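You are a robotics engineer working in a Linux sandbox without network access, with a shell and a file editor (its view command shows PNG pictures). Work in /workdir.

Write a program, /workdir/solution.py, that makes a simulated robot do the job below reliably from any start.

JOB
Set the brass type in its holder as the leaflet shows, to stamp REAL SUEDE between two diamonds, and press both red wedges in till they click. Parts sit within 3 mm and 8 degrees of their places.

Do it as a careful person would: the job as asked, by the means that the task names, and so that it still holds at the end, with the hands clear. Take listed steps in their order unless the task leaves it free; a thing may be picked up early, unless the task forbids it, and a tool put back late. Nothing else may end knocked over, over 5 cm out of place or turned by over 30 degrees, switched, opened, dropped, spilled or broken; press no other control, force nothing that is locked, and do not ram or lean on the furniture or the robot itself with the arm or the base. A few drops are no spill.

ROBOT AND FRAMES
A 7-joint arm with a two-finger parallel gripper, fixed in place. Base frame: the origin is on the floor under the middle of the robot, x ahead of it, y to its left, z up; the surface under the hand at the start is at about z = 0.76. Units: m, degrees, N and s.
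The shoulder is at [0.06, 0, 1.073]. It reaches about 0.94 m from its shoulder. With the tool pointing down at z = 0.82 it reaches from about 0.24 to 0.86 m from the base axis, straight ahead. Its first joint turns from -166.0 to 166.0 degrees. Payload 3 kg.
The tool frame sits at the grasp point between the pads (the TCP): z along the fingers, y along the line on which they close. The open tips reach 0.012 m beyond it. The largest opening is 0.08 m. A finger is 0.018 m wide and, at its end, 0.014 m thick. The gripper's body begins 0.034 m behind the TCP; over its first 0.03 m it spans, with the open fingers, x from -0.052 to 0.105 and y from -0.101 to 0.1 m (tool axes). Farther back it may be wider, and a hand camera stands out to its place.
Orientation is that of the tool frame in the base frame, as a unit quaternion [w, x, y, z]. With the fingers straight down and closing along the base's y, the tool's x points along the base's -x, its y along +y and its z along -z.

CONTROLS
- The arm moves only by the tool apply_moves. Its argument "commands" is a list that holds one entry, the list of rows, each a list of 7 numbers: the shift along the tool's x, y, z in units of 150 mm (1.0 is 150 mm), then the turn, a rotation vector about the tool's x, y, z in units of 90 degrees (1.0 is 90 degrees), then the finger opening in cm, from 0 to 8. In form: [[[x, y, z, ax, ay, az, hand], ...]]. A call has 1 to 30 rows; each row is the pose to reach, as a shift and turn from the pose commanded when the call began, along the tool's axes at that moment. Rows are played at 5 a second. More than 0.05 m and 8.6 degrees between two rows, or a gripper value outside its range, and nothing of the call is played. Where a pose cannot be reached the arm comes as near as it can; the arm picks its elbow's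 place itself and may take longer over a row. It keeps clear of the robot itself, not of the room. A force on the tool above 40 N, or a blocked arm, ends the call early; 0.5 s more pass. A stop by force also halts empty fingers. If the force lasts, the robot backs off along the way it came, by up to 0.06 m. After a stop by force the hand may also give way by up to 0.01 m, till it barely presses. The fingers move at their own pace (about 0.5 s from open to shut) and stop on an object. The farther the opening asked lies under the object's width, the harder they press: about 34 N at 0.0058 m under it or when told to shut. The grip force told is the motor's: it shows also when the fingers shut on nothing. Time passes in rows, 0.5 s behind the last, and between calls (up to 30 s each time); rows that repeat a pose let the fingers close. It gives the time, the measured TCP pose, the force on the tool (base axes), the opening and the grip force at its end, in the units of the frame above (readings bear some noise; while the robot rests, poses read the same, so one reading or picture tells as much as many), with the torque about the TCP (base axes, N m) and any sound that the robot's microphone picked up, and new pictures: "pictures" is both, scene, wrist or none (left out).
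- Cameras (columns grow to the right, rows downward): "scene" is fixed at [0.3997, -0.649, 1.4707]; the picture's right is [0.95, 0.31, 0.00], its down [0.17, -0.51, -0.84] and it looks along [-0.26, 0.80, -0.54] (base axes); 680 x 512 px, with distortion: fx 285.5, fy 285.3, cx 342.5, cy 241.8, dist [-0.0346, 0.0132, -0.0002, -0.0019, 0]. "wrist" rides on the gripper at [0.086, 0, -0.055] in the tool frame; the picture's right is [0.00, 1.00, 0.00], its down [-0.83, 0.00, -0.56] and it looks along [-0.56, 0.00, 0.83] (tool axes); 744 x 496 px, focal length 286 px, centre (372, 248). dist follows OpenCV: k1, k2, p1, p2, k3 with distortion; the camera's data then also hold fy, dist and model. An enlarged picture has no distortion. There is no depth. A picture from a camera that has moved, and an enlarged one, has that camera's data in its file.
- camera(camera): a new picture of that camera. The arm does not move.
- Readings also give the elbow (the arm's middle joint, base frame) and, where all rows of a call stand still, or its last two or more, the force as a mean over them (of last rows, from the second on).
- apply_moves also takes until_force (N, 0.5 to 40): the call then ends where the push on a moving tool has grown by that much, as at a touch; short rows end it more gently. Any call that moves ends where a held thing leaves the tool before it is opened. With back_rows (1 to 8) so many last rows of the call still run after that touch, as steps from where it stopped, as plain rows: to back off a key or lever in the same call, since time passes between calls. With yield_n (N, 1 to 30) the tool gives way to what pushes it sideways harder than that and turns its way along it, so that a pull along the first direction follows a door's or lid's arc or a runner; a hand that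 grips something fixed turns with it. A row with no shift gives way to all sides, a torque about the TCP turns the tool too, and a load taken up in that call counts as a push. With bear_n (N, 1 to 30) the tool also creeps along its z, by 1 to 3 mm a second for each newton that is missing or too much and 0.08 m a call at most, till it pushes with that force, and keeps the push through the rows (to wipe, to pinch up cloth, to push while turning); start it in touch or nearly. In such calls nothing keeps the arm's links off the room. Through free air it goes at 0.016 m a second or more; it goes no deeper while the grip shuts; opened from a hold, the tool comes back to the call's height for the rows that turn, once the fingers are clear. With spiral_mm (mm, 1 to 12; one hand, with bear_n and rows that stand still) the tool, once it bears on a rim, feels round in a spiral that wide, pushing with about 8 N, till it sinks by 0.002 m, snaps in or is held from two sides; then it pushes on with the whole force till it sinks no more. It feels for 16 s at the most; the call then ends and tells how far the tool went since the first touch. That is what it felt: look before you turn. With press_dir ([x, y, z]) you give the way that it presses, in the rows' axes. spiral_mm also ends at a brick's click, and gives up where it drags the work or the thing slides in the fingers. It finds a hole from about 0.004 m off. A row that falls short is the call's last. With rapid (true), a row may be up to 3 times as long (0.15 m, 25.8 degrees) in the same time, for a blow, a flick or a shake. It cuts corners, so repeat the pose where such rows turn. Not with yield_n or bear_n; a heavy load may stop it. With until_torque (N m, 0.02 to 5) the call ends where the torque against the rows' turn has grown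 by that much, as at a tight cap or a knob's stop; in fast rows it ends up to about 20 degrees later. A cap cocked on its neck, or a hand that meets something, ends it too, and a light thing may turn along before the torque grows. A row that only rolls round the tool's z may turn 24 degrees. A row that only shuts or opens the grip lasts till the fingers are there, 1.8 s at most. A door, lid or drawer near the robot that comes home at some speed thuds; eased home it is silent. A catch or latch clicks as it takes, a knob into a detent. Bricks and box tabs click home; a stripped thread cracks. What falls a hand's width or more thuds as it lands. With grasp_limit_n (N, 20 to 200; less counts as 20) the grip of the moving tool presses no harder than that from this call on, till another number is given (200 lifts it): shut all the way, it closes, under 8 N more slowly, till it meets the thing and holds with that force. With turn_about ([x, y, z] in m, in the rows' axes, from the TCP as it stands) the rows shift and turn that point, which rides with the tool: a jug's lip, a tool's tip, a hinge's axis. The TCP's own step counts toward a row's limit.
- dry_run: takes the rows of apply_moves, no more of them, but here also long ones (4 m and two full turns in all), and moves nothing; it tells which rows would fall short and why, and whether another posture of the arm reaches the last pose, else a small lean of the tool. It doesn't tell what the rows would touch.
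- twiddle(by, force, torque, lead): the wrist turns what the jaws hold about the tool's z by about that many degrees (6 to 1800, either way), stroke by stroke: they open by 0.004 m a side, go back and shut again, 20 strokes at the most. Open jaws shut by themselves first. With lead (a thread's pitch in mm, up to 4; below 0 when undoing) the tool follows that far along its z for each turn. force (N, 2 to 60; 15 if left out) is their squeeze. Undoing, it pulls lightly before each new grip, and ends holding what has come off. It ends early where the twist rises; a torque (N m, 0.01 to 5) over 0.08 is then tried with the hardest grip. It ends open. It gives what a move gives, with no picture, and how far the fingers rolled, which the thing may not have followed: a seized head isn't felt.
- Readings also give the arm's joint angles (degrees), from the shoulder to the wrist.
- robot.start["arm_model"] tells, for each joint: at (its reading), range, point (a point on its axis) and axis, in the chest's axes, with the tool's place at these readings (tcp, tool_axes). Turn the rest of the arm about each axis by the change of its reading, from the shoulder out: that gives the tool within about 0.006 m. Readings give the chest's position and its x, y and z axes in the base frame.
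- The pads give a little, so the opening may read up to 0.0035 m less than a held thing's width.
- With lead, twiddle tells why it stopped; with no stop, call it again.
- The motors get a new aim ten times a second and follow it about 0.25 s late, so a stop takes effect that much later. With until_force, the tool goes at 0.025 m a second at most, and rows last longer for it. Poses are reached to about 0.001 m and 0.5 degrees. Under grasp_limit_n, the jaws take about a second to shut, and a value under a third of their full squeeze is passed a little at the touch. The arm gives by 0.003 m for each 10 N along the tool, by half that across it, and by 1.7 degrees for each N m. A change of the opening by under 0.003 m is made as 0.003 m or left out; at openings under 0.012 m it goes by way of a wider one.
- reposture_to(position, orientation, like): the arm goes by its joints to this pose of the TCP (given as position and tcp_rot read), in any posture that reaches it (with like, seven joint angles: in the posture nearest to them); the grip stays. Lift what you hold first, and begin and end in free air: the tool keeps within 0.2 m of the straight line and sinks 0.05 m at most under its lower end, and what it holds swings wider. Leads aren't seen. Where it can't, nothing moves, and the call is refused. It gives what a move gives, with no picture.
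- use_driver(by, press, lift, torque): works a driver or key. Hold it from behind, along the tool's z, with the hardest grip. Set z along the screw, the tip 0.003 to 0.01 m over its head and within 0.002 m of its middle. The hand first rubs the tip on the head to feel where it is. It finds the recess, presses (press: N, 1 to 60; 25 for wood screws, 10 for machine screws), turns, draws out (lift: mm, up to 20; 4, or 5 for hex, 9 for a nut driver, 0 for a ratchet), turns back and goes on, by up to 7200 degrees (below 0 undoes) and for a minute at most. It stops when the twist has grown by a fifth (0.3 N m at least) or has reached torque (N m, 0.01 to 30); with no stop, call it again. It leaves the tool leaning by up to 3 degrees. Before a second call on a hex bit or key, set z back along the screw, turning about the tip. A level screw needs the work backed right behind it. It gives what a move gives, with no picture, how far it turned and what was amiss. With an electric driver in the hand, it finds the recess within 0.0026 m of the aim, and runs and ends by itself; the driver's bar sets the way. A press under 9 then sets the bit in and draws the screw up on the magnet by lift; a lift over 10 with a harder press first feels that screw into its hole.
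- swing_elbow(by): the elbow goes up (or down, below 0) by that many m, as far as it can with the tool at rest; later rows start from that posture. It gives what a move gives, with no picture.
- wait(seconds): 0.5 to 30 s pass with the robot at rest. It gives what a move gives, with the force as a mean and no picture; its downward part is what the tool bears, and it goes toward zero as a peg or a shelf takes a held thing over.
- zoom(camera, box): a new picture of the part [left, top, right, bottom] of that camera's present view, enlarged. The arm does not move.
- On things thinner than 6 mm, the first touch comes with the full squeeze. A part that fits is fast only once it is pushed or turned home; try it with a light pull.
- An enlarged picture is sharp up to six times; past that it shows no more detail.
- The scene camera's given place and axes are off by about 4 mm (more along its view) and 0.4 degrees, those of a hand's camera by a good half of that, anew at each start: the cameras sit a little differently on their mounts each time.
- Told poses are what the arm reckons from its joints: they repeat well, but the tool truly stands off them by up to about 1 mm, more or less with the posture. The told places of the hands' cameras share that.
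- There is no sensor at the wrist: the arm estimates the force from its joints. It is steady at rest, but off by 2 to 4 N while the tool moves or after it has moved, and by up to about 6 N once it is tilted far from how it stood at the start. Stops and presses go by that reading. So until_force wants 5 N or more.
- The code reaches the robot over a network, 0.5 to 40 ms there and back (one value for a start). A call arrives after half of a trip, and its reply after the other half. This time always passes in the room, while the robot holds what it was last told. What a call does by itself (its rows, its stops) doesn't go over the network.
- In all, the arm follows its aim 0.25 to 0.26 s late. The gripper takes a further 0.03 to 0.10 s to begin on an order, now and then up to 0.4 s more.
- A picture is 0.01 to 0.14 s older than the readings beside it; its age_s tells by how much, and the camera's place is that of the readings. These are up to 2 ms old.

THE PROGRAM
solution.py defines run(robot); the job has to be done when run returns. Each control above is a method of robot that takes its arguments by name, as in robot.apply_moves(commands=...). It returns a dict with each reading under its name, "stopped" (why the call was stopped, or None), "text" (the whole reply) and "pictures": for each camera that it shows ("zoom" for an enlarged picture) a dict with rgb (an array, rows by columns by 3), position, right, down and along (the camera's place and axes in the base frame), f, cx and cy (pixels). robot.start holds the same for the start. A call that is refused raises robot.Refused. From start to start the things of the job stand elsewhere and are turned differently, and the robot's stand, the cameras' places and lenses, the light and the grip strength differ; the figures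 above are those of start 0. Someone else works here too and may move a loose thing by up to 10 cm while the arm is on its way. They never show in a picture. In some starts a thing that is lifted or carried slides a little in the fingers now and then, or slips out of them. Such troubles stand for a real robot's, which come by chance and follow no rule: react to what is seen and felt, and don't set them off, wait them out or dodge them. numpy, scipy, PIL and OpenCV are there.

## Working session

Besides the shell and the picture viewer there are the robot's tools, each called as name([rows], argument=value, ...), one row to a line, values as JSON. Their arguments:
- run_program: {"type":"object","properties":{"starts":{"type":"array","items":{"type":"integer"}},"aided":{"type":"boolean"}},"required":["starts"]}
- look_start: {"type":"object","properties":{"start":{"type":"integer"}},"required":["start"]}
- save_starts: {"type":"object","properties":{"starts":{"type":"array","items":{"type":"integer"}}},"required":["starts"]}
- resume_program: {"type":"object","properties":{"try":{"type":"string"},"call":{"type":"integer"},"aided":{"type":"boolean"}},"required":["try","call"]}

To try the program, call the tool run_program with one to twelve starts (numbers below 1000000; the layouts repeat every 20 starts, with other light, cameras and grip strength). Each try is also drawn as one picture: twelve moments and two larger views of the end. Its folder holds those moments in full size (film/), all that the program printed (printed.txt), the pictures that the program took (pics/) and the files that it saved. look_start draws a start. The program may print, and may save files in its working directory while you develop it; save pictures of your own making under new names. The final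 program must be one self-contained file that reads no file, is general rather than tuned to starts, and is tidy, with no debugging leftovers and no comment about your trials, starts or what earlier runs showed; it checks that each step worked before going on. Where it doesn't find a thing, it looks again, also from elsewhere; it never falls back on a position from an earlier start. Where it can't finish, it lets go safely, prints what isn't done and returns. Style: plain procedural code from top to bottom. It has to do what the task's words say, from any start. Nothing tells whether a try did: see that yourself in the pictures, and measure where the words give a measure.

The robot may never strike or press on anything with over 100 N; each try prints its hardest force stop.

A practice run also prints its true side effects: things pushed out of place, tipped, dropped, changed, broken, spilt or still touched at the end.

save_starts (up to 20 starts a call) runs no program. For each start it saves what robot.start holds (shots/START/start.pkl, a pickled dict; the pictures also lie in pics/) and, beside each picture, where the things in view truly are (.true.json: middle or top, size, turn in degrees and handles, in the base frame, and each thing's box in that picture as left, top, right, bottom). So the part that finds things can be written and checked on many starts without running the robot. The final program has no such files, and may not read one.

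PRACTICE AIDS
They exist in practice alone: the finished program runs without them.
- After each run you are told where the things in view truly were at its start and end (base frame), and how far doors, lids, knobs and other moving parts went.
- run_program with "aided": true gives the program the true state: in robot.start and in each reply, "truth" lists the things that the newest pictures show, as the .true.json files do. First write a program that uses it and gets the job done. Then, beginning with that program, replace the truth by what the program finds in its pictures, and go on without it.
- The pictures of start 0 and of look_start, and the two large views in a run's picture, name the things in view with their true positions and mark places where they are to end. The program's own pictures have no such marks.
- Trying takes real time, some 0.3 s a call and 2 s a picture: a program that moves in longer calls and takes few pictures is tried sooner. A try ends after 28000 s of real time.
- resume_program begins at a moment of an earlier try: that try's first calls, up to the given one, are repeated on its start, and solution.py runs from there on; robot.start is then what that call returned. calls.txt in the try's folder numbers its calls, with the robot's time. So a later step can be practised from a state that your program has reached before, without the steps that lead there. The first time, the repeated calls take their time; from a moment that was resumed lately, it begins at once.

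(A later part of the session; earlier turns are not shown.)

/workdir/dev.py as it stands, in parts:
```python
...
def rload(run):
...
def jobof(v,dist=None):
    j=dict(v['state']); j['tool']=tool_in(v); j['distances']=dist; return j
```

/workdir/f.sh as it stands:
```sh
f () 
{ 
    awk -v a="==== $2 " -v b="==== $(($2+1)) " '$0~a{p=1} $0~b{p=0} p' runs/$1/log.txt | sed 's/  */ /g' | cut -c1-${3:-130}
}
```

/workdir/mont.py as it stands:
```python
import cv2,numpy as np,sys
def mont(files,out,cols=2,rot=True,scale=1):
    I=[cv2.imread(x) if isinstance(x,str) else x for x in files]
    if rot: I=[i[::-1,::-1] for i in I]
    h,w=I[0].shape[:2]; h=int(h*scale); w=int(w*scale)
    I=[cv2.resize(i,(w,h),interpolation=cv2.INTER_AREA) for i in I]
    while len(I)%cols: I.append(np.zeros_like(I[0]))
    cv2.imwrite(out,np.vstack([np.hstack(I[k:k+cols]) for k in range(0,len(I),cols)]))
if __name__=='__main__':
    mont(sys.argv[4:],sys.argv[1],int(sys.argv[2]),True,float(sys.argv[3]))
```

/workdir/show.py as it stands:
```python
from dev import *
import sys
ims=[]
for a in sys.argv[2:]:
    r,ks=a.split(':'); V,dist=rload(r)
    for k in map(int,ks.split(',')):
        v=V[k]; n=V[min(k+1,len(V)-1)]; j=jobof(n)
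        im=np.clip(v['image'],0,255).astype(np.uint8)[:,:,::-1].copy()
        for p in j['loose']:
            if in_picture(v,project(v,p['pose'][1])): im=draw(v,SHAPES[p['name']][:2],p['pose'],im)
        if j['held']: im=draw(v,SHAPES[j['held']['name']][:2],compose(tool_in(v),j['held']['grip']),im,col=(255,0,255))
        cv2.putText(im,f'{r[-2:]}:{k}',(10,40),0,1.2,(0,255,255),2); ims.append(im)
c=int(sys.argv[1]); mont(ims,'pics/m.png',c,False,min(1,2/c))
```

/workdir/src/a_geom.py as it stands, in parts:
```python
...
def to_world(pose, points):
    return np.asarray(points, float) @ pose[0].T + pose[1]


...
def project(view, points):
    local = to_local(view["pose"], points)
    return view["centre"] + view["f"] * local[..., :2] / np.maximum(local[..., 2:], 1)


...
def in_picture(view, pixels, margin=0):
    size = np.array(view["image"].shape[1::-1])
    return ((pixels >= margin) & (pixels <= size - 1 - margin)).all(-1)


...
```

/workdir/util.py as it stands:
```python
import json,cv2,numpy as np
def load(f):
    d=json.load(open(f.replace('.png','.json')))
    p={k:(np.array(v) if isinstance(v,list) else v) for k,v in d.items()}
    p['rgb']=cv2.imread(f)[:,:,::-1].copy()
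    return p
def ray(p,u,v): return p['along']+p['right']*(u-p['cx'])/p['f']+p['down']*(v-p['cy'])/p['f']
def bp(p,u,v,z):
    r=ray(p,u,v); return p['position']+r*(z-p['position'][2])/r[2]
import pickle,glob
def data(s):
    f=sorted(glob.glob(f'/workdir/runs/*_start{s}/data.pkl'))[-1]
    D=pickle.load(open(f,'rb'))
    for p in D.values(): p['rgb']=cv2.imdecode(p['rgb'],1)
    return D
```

run_program(starts=[40,42,47,48,49,50])

```text
start 40: the program ran to its end; ended at 517 s after 468 calls; force stops 0; side effects: none; picture: runs/018_start40/film.png
truly, at the start (base frame, m): diamond type middle [0.334, 0.529, 0.781], turned -103.0 degrees; letter r type middle [0.537, 0.158, 0.781], turned -45.0 degrees; letter e type middle [0.257, 0.438, 0.781], turned -45.0 degrees; letter a type middle [0.243, 0.545, 0.781], turned -45.0 degrees; letter l type middle [0.374, 0.489, 0.781], turned 54.0 degrees; blank spacer middle [0.569, 0.135, 0.778], turned -67.0 degrees; letter s type middle [0.583, 0.204, 0.781], turned -45.0 degrees; letter u type middle [0.303, 0.484, 0.781], turned -45.0 degrees; letter e type middle [0.273, 0.515, 0.781], turned -45.0 degrees; letter d type middle [0.506, 0.188, 0.781], turned -45.0 degrees; letter e type middle [0.63, 0.251, 0.781], turned -45.0 degrees; diamond type middle [0.6, 0.281, 0.781], turned -45.0 degrees; red locking wedge middle [0.334, 0.454, 0.779], turned -45.0 degrees; red locking wedge middle [0.649, 0.165, 0.777], turned 86.0 degrees; letter b type middle [0.287, 0.407, 0.781], turned -45.0 degrees
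truly, at the end (base frame, m): diamond type middle [0.421, 0.416, 0.795], turned 135.0 degrees; letter r type middle [0.507, 0.33, 0.795], turned -45.0 degrees; letter e type middle [0.446, 0.391, 0.795], turned -45.0 degrees; letter a type middle [0.49, 0.347, 0.795], turned -45.0 degrees; letter l type middle [0.481, 0.356, 0.795], turned -45.0 degrees; blank spacer middle [0.472, 0.365, 0.792], turned 135.0 degrees; letter s type middle [0.464, 0.374, 0.795], turned -45.0 degrees; letter u type middle [0.455, 0.382, 0.795], turned -45.0 degrees; letter e type middle [0.43, 0.408, 0.795], turned -45.0 degrees; letter d type middle [0.438, 0.4, 0.795], turned -45.0 degrees; letter e type middle [0.498, 0.339, 0.795], turned -45.0 degrees; diamond type middle [0.515, 0.321, 0.795], turned 135.0 degrees; red locking wedge middle [0.526, 0.312, 0.793], turned -135.0 degrees; red locking wedge middle [0.411, 0.427, 0.793], turned -45.0 degrees; type holder middle [0.439, 0.34, 0.781], turned -45.0 degrees; type board middle [0.443, 0.344, 0.764], turned -45.0 degrees
Done: the row is set and both wedges have clicked.

start 42: the program ran to its end; ended at 501 s after 459 calls; force stops 0; side effects: none; picture: runs/018_start42/film.png
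truly, at the start (base frame, m): diamond type middle [0.314, 0.708, 0.781], turned -45.0 degrees; letter r type middle [0.501, 0.335, 0.781], turned -45.0 degrees; letter e type middle [0.221, 0.615, 0.781], turned -45.0 degrees; letter a type middle [0.188, 0.713, 0.781], turned -168.0 degrees; letter l type middle [0.345, 0.678, 0.781], turned -45.0 degrees; blank spacer middle [0.686, 0.388, 0.778], turned -13.0 degrees; letter s type middle [0.548, 0.381, 0.781], turned -45.0 degrees; letter u type middle [0.267, 0.646, 0.781], turned 19.0 degrees; letter e type middle [0.237, 0.692, 0.781], turned -45.0 degrees; letter d type middle [0.459, 0.359, 0.781], turned 145.0 degrees; letter e type middle [0.575, 0.427, 0.781], turned 47.0 degrees; diamond type middle [0.564, 0.458, 0.781], turned -45.0 degrees; red locking wedge middle [0.298, 0.631, 0.779], turned -45.0 degrees; red locking wedge middle [0.609, 0.321, 0.779], turned -45.0 degrees; letter b type middle [0.251, 0.584, 0.781], turned -45.0 degrees; type board middle [0.408, 0.521, 0.764], turned -45.0 degrees
truly, at the end (base frame, m): diamond type middle [0.386, 0.593, 0.795], turned -45.0 degrees; letter r type middle [0.472, 0.507, 0.795], turned -45.0 degrees; letter e type middle [0.395, 0.585, 0.795], turned -45.0 degrees; letter a type middle [0.455, 0.524, 0.795], turned -45.0 degrees; letter l type middle [0.446, 0.533, 0.795], turned -45.0 degrees; blank spacer middle [0.438, 0.541, 0.792], turned 135.0 degrees; letter s type middle [0.429, 0.55, 0.795], turned -45.0 degrees; letter u type middle [0.42, 0.559, 0.795], turned -45.0 degrees; letter e type middle [0.463, 0.516, 0.795], turned -45.0 degrees; letter d type middle [0.403, 0.576, 0.795], turned -45.0 degrees; letter e type middle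 [0.412, 0.568, 0.795], turned -45.0 degrees; diamond type middle [0.48, 0.499, 0.795], turned 135.0 degrees; red locking wedge middle [0.49, 0.489, 0.793], turned 135.0 degrees; red locking wedge middle [0.375, 0.604, 0.793], turned -45.0 degrees; type holder middle [0.404, 0.517, 0.781], turned -45.0 degrees; type board middle [0.408, 0.521, 0.764], turned -45.0 degrees
Done: the row is set and both wedges have clicked.

start 47: the program ran to its end; ended at 527 s after 469 calls; force stops 0; side effects: none; picture: runs/018_start47/film.png
truly, at the start (base frame, m): diamond type middle [0.279, 0.602, 0.781], turned -45.0 degrees; letter r type middle [0.466, 0.229, 0.781], turned -45.0 degrees; letter e type middle [0.186, 0.508, 0.781], turned -45.0 degrees; letter a type middle [0.174, 0.625, 0.781], turned -157.0 degrees; letter l type middle [0.309, 0.591, 0.781], turned -90.0 degrees; blank spacer middle [0.385, 0.245, 0.769], turned -141.0 degrees; letter s type middle [0.513, 0.275, 0.781], turned -45.0 degrees; letter u type middle [0.232, 0.555, 0.781], turned -45.0 degrees; letter e type middle [0.202, 0.586, 0.781], turned -45.0 degrees; letter d type middle [0.435, 0.259, 0.781], turned -45.0 degrees; letter e type middle [0.559, 0.322, 0.781], turned -45.0 degrees; diamond type middle [0.529, 0.352, 0.781], turned -45.0 degrees; red locking wedge middle [0.263, 0.525, 0.779], turned -45.0 degrees; red locking wedge middle [0.583, 0.203, 0.777], turned 79.0 degrees; letter b type middle [0.216, 0.478, 0.781], turned -45.0 degrees; type board middle [0.372, 0.415, 0.764], turned -45.0 degrees
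truly, at the end (base frame, m): diamond type middle [0.35, 0.487, 0.795], turned 135.0 degrees; letter r type middle [0.436, 0.402, 0.795], turned -45.0 degrees; letter e type middle [0.376, 0.462, 0.795], turned -45.0 degrees; letter a type middle [0.419, 0.419, 0.795], turned -45.0 degrees; letter l type middle [0.41, 0.428, 0.795], turned -45.0 degrees; blank spacer middle [0.401, 0.436, 0.792], turned 135.0 degrees; letter s type middle [0.393, 0.445, 0.795], turned -45.0 degrees; letter u type middle [0.384, 0.453, 0.795], turned -45.0 degrees; letter e type middle [0.428, 0.41, 0.795], turned -45.0 degrees; letter d type middle [0.368, 0.47, 0.795], turned -45.0 degrees; letter e type middle [0.359, 0.479, 0.795], turned -45.0 degrees; diamond type middle [0.445, 0.393, 0.795], turned 135.0 degrees; red locking wedge middle [0.455, 0.383, 0.793], turned -135.0 degrees; red locking wedge middle [0.34, 0.497, 0.793], turned -45.0 degrees; type holder middle [0.368, 0.411, 0.781], turned -45.0 degrees; type board middle [0.373, 0.415, 0.764], turned -45.0 degrees
Done: the row is set and both wedges have clicked.

start 48: the program ran to its end; ended at 575 s after 500 calls; force stops 0; side effects: none; picture: runs/018_start48/film.png
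truly, at the start (base frame, m): diamond type middle [0.289, 0.607, 0.781], turned 89.0 degrees; letter r type middle [0.486, 0.227, 0.781], turned -62.0 degrees; letter e type middle [0.186, 0.508, 0.781], turned -45.0 degrees; letter a type middle [0.172, 0.616, 0.781], turned -45.0 degrees; letter l type middle [0.31, 0.571, 0.781], turned -45.0 degrees; blank spacer middle [0.444, 0.517, 0.766], turned -55.0 degrees; letter s type middle [0.513, 0.275, 0.781], turned -45.0 degrees; letter u type middle [0.233, 0.555, 0.781], turned -45.0 degrees; letter e type middle [0.202, 0.585, 0.781], turned -45.0 degrees; letter d type middle [0.455, 0.25, 0.781], turned 62.0 degrees; letter e type middle [0.559, 0.322, 0.781], turned -45.0 degrees; diamond type middle [0.529, 0.352, 0.781], turned -45.0 degrees; red locking wedge middle [0.263, 0.525, 0.779], turned -45.0 degrees; red locking wedge middle [0.57, 0.232, 0.777], turned -58.0 degrees; letter b type middle [0.216, 0.478, 0.781], turned -45.0 degrees; type board middle [0.373, 0.415, 0.764], turned -45.0 degrees
truly, at the end (base frame, m): diamond type middle [0.35, 0.487, 0.795], turned 135.0 degrees; letter r type middle [0.436, 0.401, 0.795], turned -45.0 degrees; letter e type middle [0.376, 0.462, 0.795], turned -45.0 degrees; letter a type middle [0.419, 0.418, 0.795], turned -45.0 degrees; letter l type middle [0.41, 0.427, 0.795], turned -45.0 degrees; blank spacer middle [0.402, 0.435, 0.792], turned -45.0 degrees; letter s type middle [0.394, 0.444, 0.795], turned -45.0 degrees; letter u type middle [0.384, 0.453, 0.795], turned -45.0 degrees; letter e type middle [0.358, 0.479, 0.795], turned -45.0 degrees; letter d type middle [0.367, 0.47, 0.795], turned -45.0 degrees; letter e type middle [0.427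, 0.41, 0.795], turned -45.0 degrees; diamond type middle [0.445, 0.392, 0.795], turned -45.0 degrees; red locking wedge middle [0.455, 0.383, 0.793], turned -135.0 degrees; red locking wedge middle [0.34, 0.497, 0.793], turned -45.0 degrees; type holder middle [0.369, 0.411, 0.781], turned -45.0 degrees; type board middle [0.373, 0.415, 0.764], turned -45.0 degrees
Done: the row is set and both wedges have clicked.

start 49: the program ran to its end; ended at 651 s after 600 calls; force stops 0; side effects: none; picture: runs/018_start49/film.png
truly, at the start (base frame, m): diamond type middle [0.283, 0.758, 0.781], turned 5.0 degrees; letter r type middle [0.466, 0.37, 0.781], turned -45.0 degrees; letter e type middle [0.186, 0.65, 0.781], turned -45.0 degrees; letter a type middle [0.147, 0.808, 0.768], turned 40.0 degrees; letter l type middle [0.318, 0.71, 0.781], turned 75.0 degrees; blank spacer middle [0.319, 0.43, 0.768], turned 113.0 degrees; letter s type middle [0.512, 0.417, 0.781], turned -45.0 degrees; letter u type middle [0.232, 0.697, 0.781], turned -45.0 degrees; letter e type middle [0.202, 0.727, 0.781], turned -45.0 degrees; letter d type middle [0.435, 0.4, 0.781], turned -45.0 degrees; letter e type middle [0.559, 0.463, 0.781], turned -45.0 degrees; diamond type middle [0.529, 0.494, 0.781], turned -45.0 degrees; red locking wedge middle [0.263, 0.666, 0.779], turned -45.0 degrees; red locking wedge middle [0.573, 0.356, 0.779], turned -45.0 degrees; type board middle [0.372, 0.557, 0.764], turned -45.0 degrees; type holder middle [0.368, 0.552, 0.781], turned -45.0 degrees
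truly, at the end (base frame, m): diamond type middle [0.351, 0.628, 0.795], turned -45.0 degrees; letter r type middle [0.437, 0.543, 0.795], turned -45.0 degrees; letter e type middle [0.36, 0.619, 0.795], turned -45.0 degrees; letter a type middle [0.419, 0.56, 0.795], turned -45.0 degrees; letter l type middle [0.411, 0.568, 0.795], turned -45.0 degrees; blank spacer middle [0.402, 0.577, 0.792], turned 135.0 degrees; letter s type middle [0.394, 0.586, 0.795], turned -45.0 degrees; letter u type middle [0.385, 0.594, 0.795], turned -45.0 degrees; letter e type middle [0.427, 0.551, 0.795], turned -45.0 degrees; letter d type middle [0.368, 0.611, 0.795], turned -45.0 degrees; letter e type middle [0.377, 0.602, 0.795], turned -45.0 degrees; diamond type middle [0.445, 0.534, 0.795], turned -45.0 degrees; red locking wedge middle [0.455, 0.524, 0.793], turned 45.0 degrees; red locking wedge middle [0.34, 0.639, 0.793], turned 135.0 degrees; type holder middle [0.368, 0.553, 0.781], turned -45.0 degrees; type board middle [0.373, 0.557, 0.764], turned -45.0 degrees
Done: the row is set and both wedges have clicked.

start 50: the program ran to its end; ended at 719 s after 657 calls; force stops 0; side effects: none; picture: runs/018_start50/film.png
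truly, at the start (base frame, m): diamond type middle [0.385, 0.708, 0.781], turned -45.0 degrees; letter r type middle [0.572, 0.334, 0.781], turned -45.0 degrees; letter e type middle [0.292, 0.614, 0.781], turned -45.0 degrees; letter a type middle [0.296, 0.732, 0.781], turned 159.0 degrees; letter l type middle [0.416, 0.677, 0.781], turned -45.0 degrees; blank spacer middle [0.609, 0.315, 0.778], turned -29.0 degrees; letter s type middle [0.627, 0.4, 0.781], turned 38.0 degrees; letter u type middle [0.339, 0.661, 0.781], turned -45.0 degrees; letter e type middle [0.308, 0.692, 0.781], turned -45.0 degrees; letter d type middle [0.542, 0.365, 0.781], turned -45.0 degrees; letter e type middle [0.665, 0.428, 0.781], turned -45.0 degrees; diamond type middle [0.635, 0.458, 0.781], turned -45.0 degrees; red locking wedge middle [0.369, 0.631, 0.779], turned -45.0 degrees; red locking wedge middle [0.678, 0.339, 0.777], turned -20.0 degrees; letter b type middle [0.322, 0.584, 0.781], turned -45.0 degrees; type board middle [0.479, 0.521, 0.764], turned -45.0 degrees
truly, at the end (base frame, m): diamond type middle [0.482, 0.5, 0.779], turned -76.0 degrees; letter r type middle [0.543, 0.507, 0.795], turned -45.0 degrees; letter e type middle [0.466, 0.584, 0.795], turned -45.0 degrees; letter a type middle [0.525, 0.524, 0.795], turned -45.0 degrees; letter l type middle [0.517, 0.532, 0.795], turned -45.0 degrees; blank spacer middle [0.508, 0.541, 0.792], turned 135.0 degrees; letter s type middle [0.5, 0.549, 0.795], turned -45.0 degrees; letter u type middle [0.491, 0.558, 0.795], turned -45.0 degrees; letter e type middle [0.483, 0.567, 0.795], turned -45.0 degrees; letter d type middle [0.474, 0.575, 0.795], turned -45.0 degrees; letter e type middle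 [0.534, 0.515, 0.795], turned -45.0 degrees; diamond type middle [0.551, 0.499, 0.795], turned 135.0 degrees; red locking wedge middle [0.561, 0.489, 0.793], turned -135.0 degrees; red locking wedge middle [0.678, 0.339, 0.777], turned -19.0 degrees; type holder middle [0.475, 0.517, 0.781], turned -45.0 degrees; type board middle [0.479, 0.521, 0.764], turned -45.0 degrees
Not done: no diamond was found that the hand can take. Still to set: diamond, wedge.
```

```bash
cd /workdir; python3 odd.py 018 | cut -c1-150; . ./f.sh; f 018_start50 12 150
```

```text
## 018_start40 516.5  end 14
   [2 R]  125.7 note_reading -> stopped in row 4: the held thing left the tool | None | F[0.4, -0.6, -2.1] w0.0 [ 195.3 -101. 58. ] 
   [2 R]  125.7 pick -> False set [ 194.6 -100.8 23.8] y135 p0 cost 1.1 open 26 w0.0 
   [2 R]  137.7 survey -> v61 n=16 wedge[272.6 -16.8 8. ] up[ 0.7 -0.7 0. ] 1.35; spacer[237.4 -94.3 9.6] y158 1.34; E[198.5 30.4 11. ] y-0 1.75; S[19
   [5 L]  222.2 note_reading -> stopped in row 5: the held thing left the tool | None | F[-0.2, 1.3, 0.1] w0.0 [-150. 12.9 68.3] 
   [5 L]  222.2 pick -> False set [-150.3 13.5 23.8] y54 p0 cost 1.1 open 26 w0.0 
   [5 L]  230.7 survey -> v89 n=13 L[-150.3 16.1 11. ] y98 1.72; diamond[-207.8 16.9 11. ] y121 1.70; U[-197.9 -36.1 11. ] y0 1.75; E[-240.9 -36. 11. 
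    .s .s .X.s .s .s .X.s .s .s .s .s .s .s .s .m.tR.s
## 018_start42 500.5  end 14
   survey 17
    .s .s .s .s .s .m.s R.Rm.s .s .s .s .s .s .m.s .s
## 018_start47 526.1  end 14
   [12 diamond]  420.4 refit_holder -> True 0.84 [1.77 0.2 0.11] -44.90 
    .s .s .s .s .s .m.s .s .s .s .s .s .s .m.s .m.tR.s
## 018_start48 574.5  end 14
   [5 L]  195.7 note_reading -> stopped in row 5: TOUCH | None | F[-1.6, -0.8, 0.6] w11.3 [ 60. -85.1 23.5] 
   [13 wedge]  507.0 note_reading -> stopped in row 5: TOUCH | None | F[-0.8, -1.9, -0.2] w15.4 [ 60. -85.3 17.3] 
    .s .s .s .s .s .m.s .m.trr.s .s rr..s .s .s .s .mr.s .m.t.s
## 018_start49 650.5  end 14
   [3 E]  148.4 note_reading -> stopped in row 8: the held thing left the tool | None | F[0.1, 1.0, -1.0] w0.0 [-58.2 -40.1 68.2] 
   [3 E]  148.4 insert -> False 
   [3 E]  160.7 survey -> v68 n=15 type[-106.4 -47.1 6. ] up[-1. 0.3 -0. ] 1.48; type[-337.3 -14. -0.9] up[-1. 0.1 -0. ] 1.36; L[-147.4 37.6 11. ] y12
   [5 L]  287.7 note_reading -> stopped in row 3: the held thing left the tool | None | F[-0.2, 0.7, -0.2] w0.0 [-122.1 28.2 67.7] 
   [5 L]  287.7 insert -> False 
   [5 L]  298.1 survey -> v104 n=13 type[-106.3 -46.8 6. ] up[-1. 0.3 -0. ] 1.49; L[-140.7 36.3 11. ] y115 1.77; diamond[-206.4 47. 11. ] y50 1.75; B[
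   [12 diamond]  594.5 refit_holder -> True 0.80 [2.88 0.74 0.42] -44.67 
   [12 diamond]  607.8 check_row -> None [-0.2 0. 0.2 0.2 0.5 0.6 0.8 1. 1.3 1.5 1.7 1.9 2. ] 
   [13 wedge]  650.5 check_row -> None [-0.3 0. 0.1 0.2 0.5 0.7 1. 1.1 1.3 1.6 1.8 2. 2.2 0.6] 
    .s .s .s .s.s R.Rm.tR..s .s.s .m.t.s .s .s .s .s .m.t.s .m.s .s
## 018_start50 718.6  end 12
   [0 wedge]  56.6 inspect -> v32 None 
   [0 wedge]  66.9 survey -> v50 n=18 L[-156.9 31.4 11. ] y0 1.83; diamond[-199.7 31.3 11. ] y0 1.80; B[-155.5 -99.3 11.1] y-0 1.85; A[-278.4 -13.2 11
   [3 E]  167.1 note_reading -> stopped in row 5: the held thing left the tool | None | F[0.0, -2.2, -1.0] w0.0 [-201.6 -101.1 68.3] 
   [3 E]  167.1 pick -> False set [-202. -100.6 23.9] y135 p0 cost 1.1 open 26 w0.0 
   [3 E]  177.7 survey -> v81 n=15 type[-201.5 -80. 8.1] up[ 0. 1. -0.] 1.47; L[-155.6 31.9 11. ] y0 1.82; diamond[-198.5 31.8 11. ] y0 1.80; B[-155.4
   [12 diamond]  514.0 note_reading -> stopped in row 25: the held thing left the tool | None | F[-0.5, 0.0, 1.1] w0.0 [-73. 0.1 68.5] 
   [12 diamond]  514.0 insert -> False 
   [12 diamond]  527.6 survey -> v157 n=6 B[-155.9 -100. 11. ] y0 1.86; type[-71.7 -1.5 32. ] up[-0.7 0.7 -0. ] 1.38; wedge[268.4 -24.5 8.1] up[-0.9 -
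   [12 diamond]  593.5 note_reading -> stopped in row 5: the held thing left the tool | None | F[1.4, 0.9, -0.9] w0.0 [ 65. -81.3 68. ] 
   [12 diamond]  593.5 pick -> False set [ 65.2 -81.1 24. ] y45 p-0 cost 1.1 open 26 w0.0 
   [12 diamond]  603.2 survey -> v178 n=6 wedge[269.4 -24.5 8.1] up[-0.9 -0.3 0. ] 1.33; P[154.2 -36.3 11. ] y-0 1.84; F[240.1 -36.3 11. ] y-0 1.82; O
   [12 diamond]  662.0 note_reading -> stopped in row 12: the held thing left the tool | None | F[2.0, -0.6, 0.3] w0.0 [ 5.2 -47.3 67.9] 
   [12 diamond]  662.0 insert -> False 
   [12 diamond]  673.0 survey -> v197 n=6 wedge[268.6 -24.3 8.1] up[-0.9 -0.3 0. ] 1.34; P[154.2 -36.3 11. ] y-0 1.83; F[240.2 -36.3 11. ] y-0 1.84; O
   [12 diamond]  680.1 survey -> v206 n=6 B[-155.8 -100.2 11. ] y0 1.86; spacer[ 21. -48.8 8. ] up[-0.5 -0.9 0. ] 0.91; wedge[269.9 -25.3 8. ] up[-0.9
   [12 diamond]  716.5 survey -> v223 n=6 wedge[268.3 -24.4 8.1] up[-0.9 -0.3 0. ] 1.34; type[ 13.9 -47.1 8.1] up[-0.5 -0.9 0. ] 0.92; P[154.1 -36.3 1
    ..s .s .s .X.s .s .m.s .s .s rr..s .s .s R.Rm.tR..s .m.s.m.t..X.m.tr.s
 474.6 set_piece ==== 12 diamond
 477.9 inspect -> v142 diamond[-198.5 31.3 10.9] y-0 1.91 
 486.5 pick -> True move [-198.5 31.3 23.4] y45 p0 cost 1.1 open 22 w11.3 
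 490.2 check_grip -> v144 True 0.86 [ 0.51 0.01 13.08] pitch 0.4 
 494.0 let_go [ 60.1 -85. 24.2] y45 p0 F[2.8, -0.6, -0.5]
 497.1 park -> True diamond[ 60. -85.1 10.7] y0 0.00 
 500.0 inspect -> v146 diamond[ 60. -84.8 10.9] y-0 1.87 
 508.0 pick -> True set [ 64. -84.8 23.7] y-45 p-0 cost 1.1 open 26 w15.4 
 514.0 note_reading -> stopped in row 25: the held thing left the tool | None | F[-0.5, 0.0, 1.1] w0.0 [-73. 0.1 68.5] 
 514.0 insert -> False 
 527.6 survey -> v157 n=6 B[-155.9 -100. 11. ] y0 1.86; type[-71.7 -1.5 32. ] up[-0.7 0.7 -0. ] 1.38; wedge[268.4 -24.5 8.1] up[-0.9 -0.3 0. ] 1.34; P
 533.5 inspect -> v157 type[-71.5 -1.2 32.2] up[-0.7 0.7 -0. ] 1.42 (5s)
 544.9 pick -> True move [-75.2 -4.6 41.7] y-2 p0 cost 5.4 open 32 w22.6 
 548.2 check_grip -> v159 True 0.91 [-3.48 -0.61 9.03] pitch 103.7 
 552.5 let_go [-56.1 -89.4 16.9] y90 p-0 F[0.8, 0.1, 0.6]
 555.7 park -> True type[-60. -85.2 7.7] up[-0.7 -0.7 0. ] 0.00 
 559.4 inspect -> v161 type[-57.8 -86.5 7.7] up[-0.7 -0.7 0. ] 1.35 
 569.3 pick -> True tip [-62.7 -91.5 16.9] y1 p-33 cost 4.7 open 22 w11.6 
 572.5 check_grip -> v163 True 0.93 [-1.46 0.01 12.68] pitch 60.1 
 576.6 let_go [ 68.8 -85.2 22.3] y-45 p46 F[0.7, 0.4, -0.8]
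 579.6 park -> True type[ 60. -85.1 10.7] y-90 0.00 
 581.8 inspect -> v165 diamond[ 64.3 -85.3 11.4] y-90 1.83 
 585.1 inspect -> v167 diamond[ 65.3 -85.1 11.2] y90 1.86 
 593.5 note_reading -> stopped in row 5: the held thing left the tool | None | F[1.4, 0.9, -0.9] w0.0 [ 65. -81.3 68. ] 
 593.5 pick -> False set [ 65.2 -81.1 24. ] y45 p-0 cost 1.1 open 26 w0.0 
 603.2 survey -> v178 n=6 wedge[269.4 -24.5 8.1] up[-0.9 -0.3 0. ] 1.33; P[154.2 -36.3 11. ] y-0 1.84; F[240.1 -36.3 11. ] y-0 1.82; O[ 283.2 -102.3 1
 607.6 inspect -> v178 type[ 54.4 -63. 6.6] up[-0.7 0.8 -0. ] 1.46 
 617.6 pick -> True move [ 55.1 -63.8 16.7] y87 p-15 cost 1.7 open 26 w15.4 
 619.6 check_grip -> v180 True 0.85 [ 1.46 -0.02 11.25] pitch -104.9 
 623.9 let_go [-58.8 -85. 17.2] y135 p-15 F[1.1, 0.5, -2.3]
 627.4 park -> True type[-60. -85.2 5.7] up[-1. 0. -0.] 0.00 
 629.5 inspect -> v182 type[-59.6 -85.1 6.3] up[-1. -0. -0.] 1.37 
 639.4 pick -> True tip [-66.6 -85.1 17.5] y136 p43 cost 5.2 open 26 w15.4 
 639.4 within_reach -> no [-69.3 -85.2 21.1] y-45 p-34 
 642.5 check_grip -> v184 True 0.87 [-2.26 0.02 13.96] pitch -48.5 
 646.5 let_go [ 69.6 -84.9 22. ] y136 p-34 F[0.7, 2.2, -1.8]
 649.5 park -> True type[ 60. -85.1 10.7] y180 0.00 
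 651.3 inspect -> v186 diamond[ 62.6 -84.8 11.3] y-179 1.84 
 659.3 pick -> True set [ 66.6 -84.7 24.1] y136 p0 cost 1.1 open 26 w15.4 
 662.0 note_reading -> stopped in row 12: the held thing left the tool | None | F[2.0, -0.6, 0.3] w0.0 [ 5.2 -47.3 67.9] 
 662.0 insert -> False 
 673.0 survey -> v197 n=6 wedge[268.6 -24.3 8.1] up[-0.9 -0.3 0. ] 1.34; P[154.2 -36.3 11. ] y-0 1.83; F[240.2 -36.3 11. ] y-0 1.84; O[ 283.2 -102.3 1
 680.1 survey -> v206 n=6 B[-155.8 -100.2 11. ] y0 1.86; spacer[ 21. -48.8 8. ] up[-0.5 -0.9 0. ] 0.91; wedge[269.9 -25.3 8. ] up[-0.9 -0.3 0. ] 1.34;
 716.5 survey -> v223 n=6 wedge[268.3 -24.4 8.1] up[-0.9 -0.3 0. ] 1.34; type[ 13.9 -47.1 8.1] up[-0.5 -0.9 0. ] 0.92; P[154.1 -36.3 11. ] y-0 1.84; F
 718.6 end 12
```

```bash
cd /workdir && cat > t23.py <<'EOF'
from dev import *
V,dist=rload('018_start50')
for k in range(188,224):
    v=V[k]; j=jobof(v); p=to_world(j['holder'],[14,-47,8]); 
    if v['f']>1000 and in_picture(v,project(v,p),40): print(k,end=' ')
EOF
python3 t23.py; ls runs/018_start50/film | tail -3
```

```text
194 200 208 218 222 09_504s.png
10_658s.png
11_719s.pngTraceback (most recent call last):
  File "/workdir/t23.py", line 4, in <module>
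    v=V[k]; j=jobof(v); p=to_world(j['holder'],[14,-47,8]);
      ~^^^
  File "/workdir/dev.py", line 36, in __getitem__
    v=V[k]
      ~^^^
IndexError: list index out of range
```

```bash
cd /workdir && python3 show.py 2 018_start50:194,200,208,218
```

```text
(no output)
```

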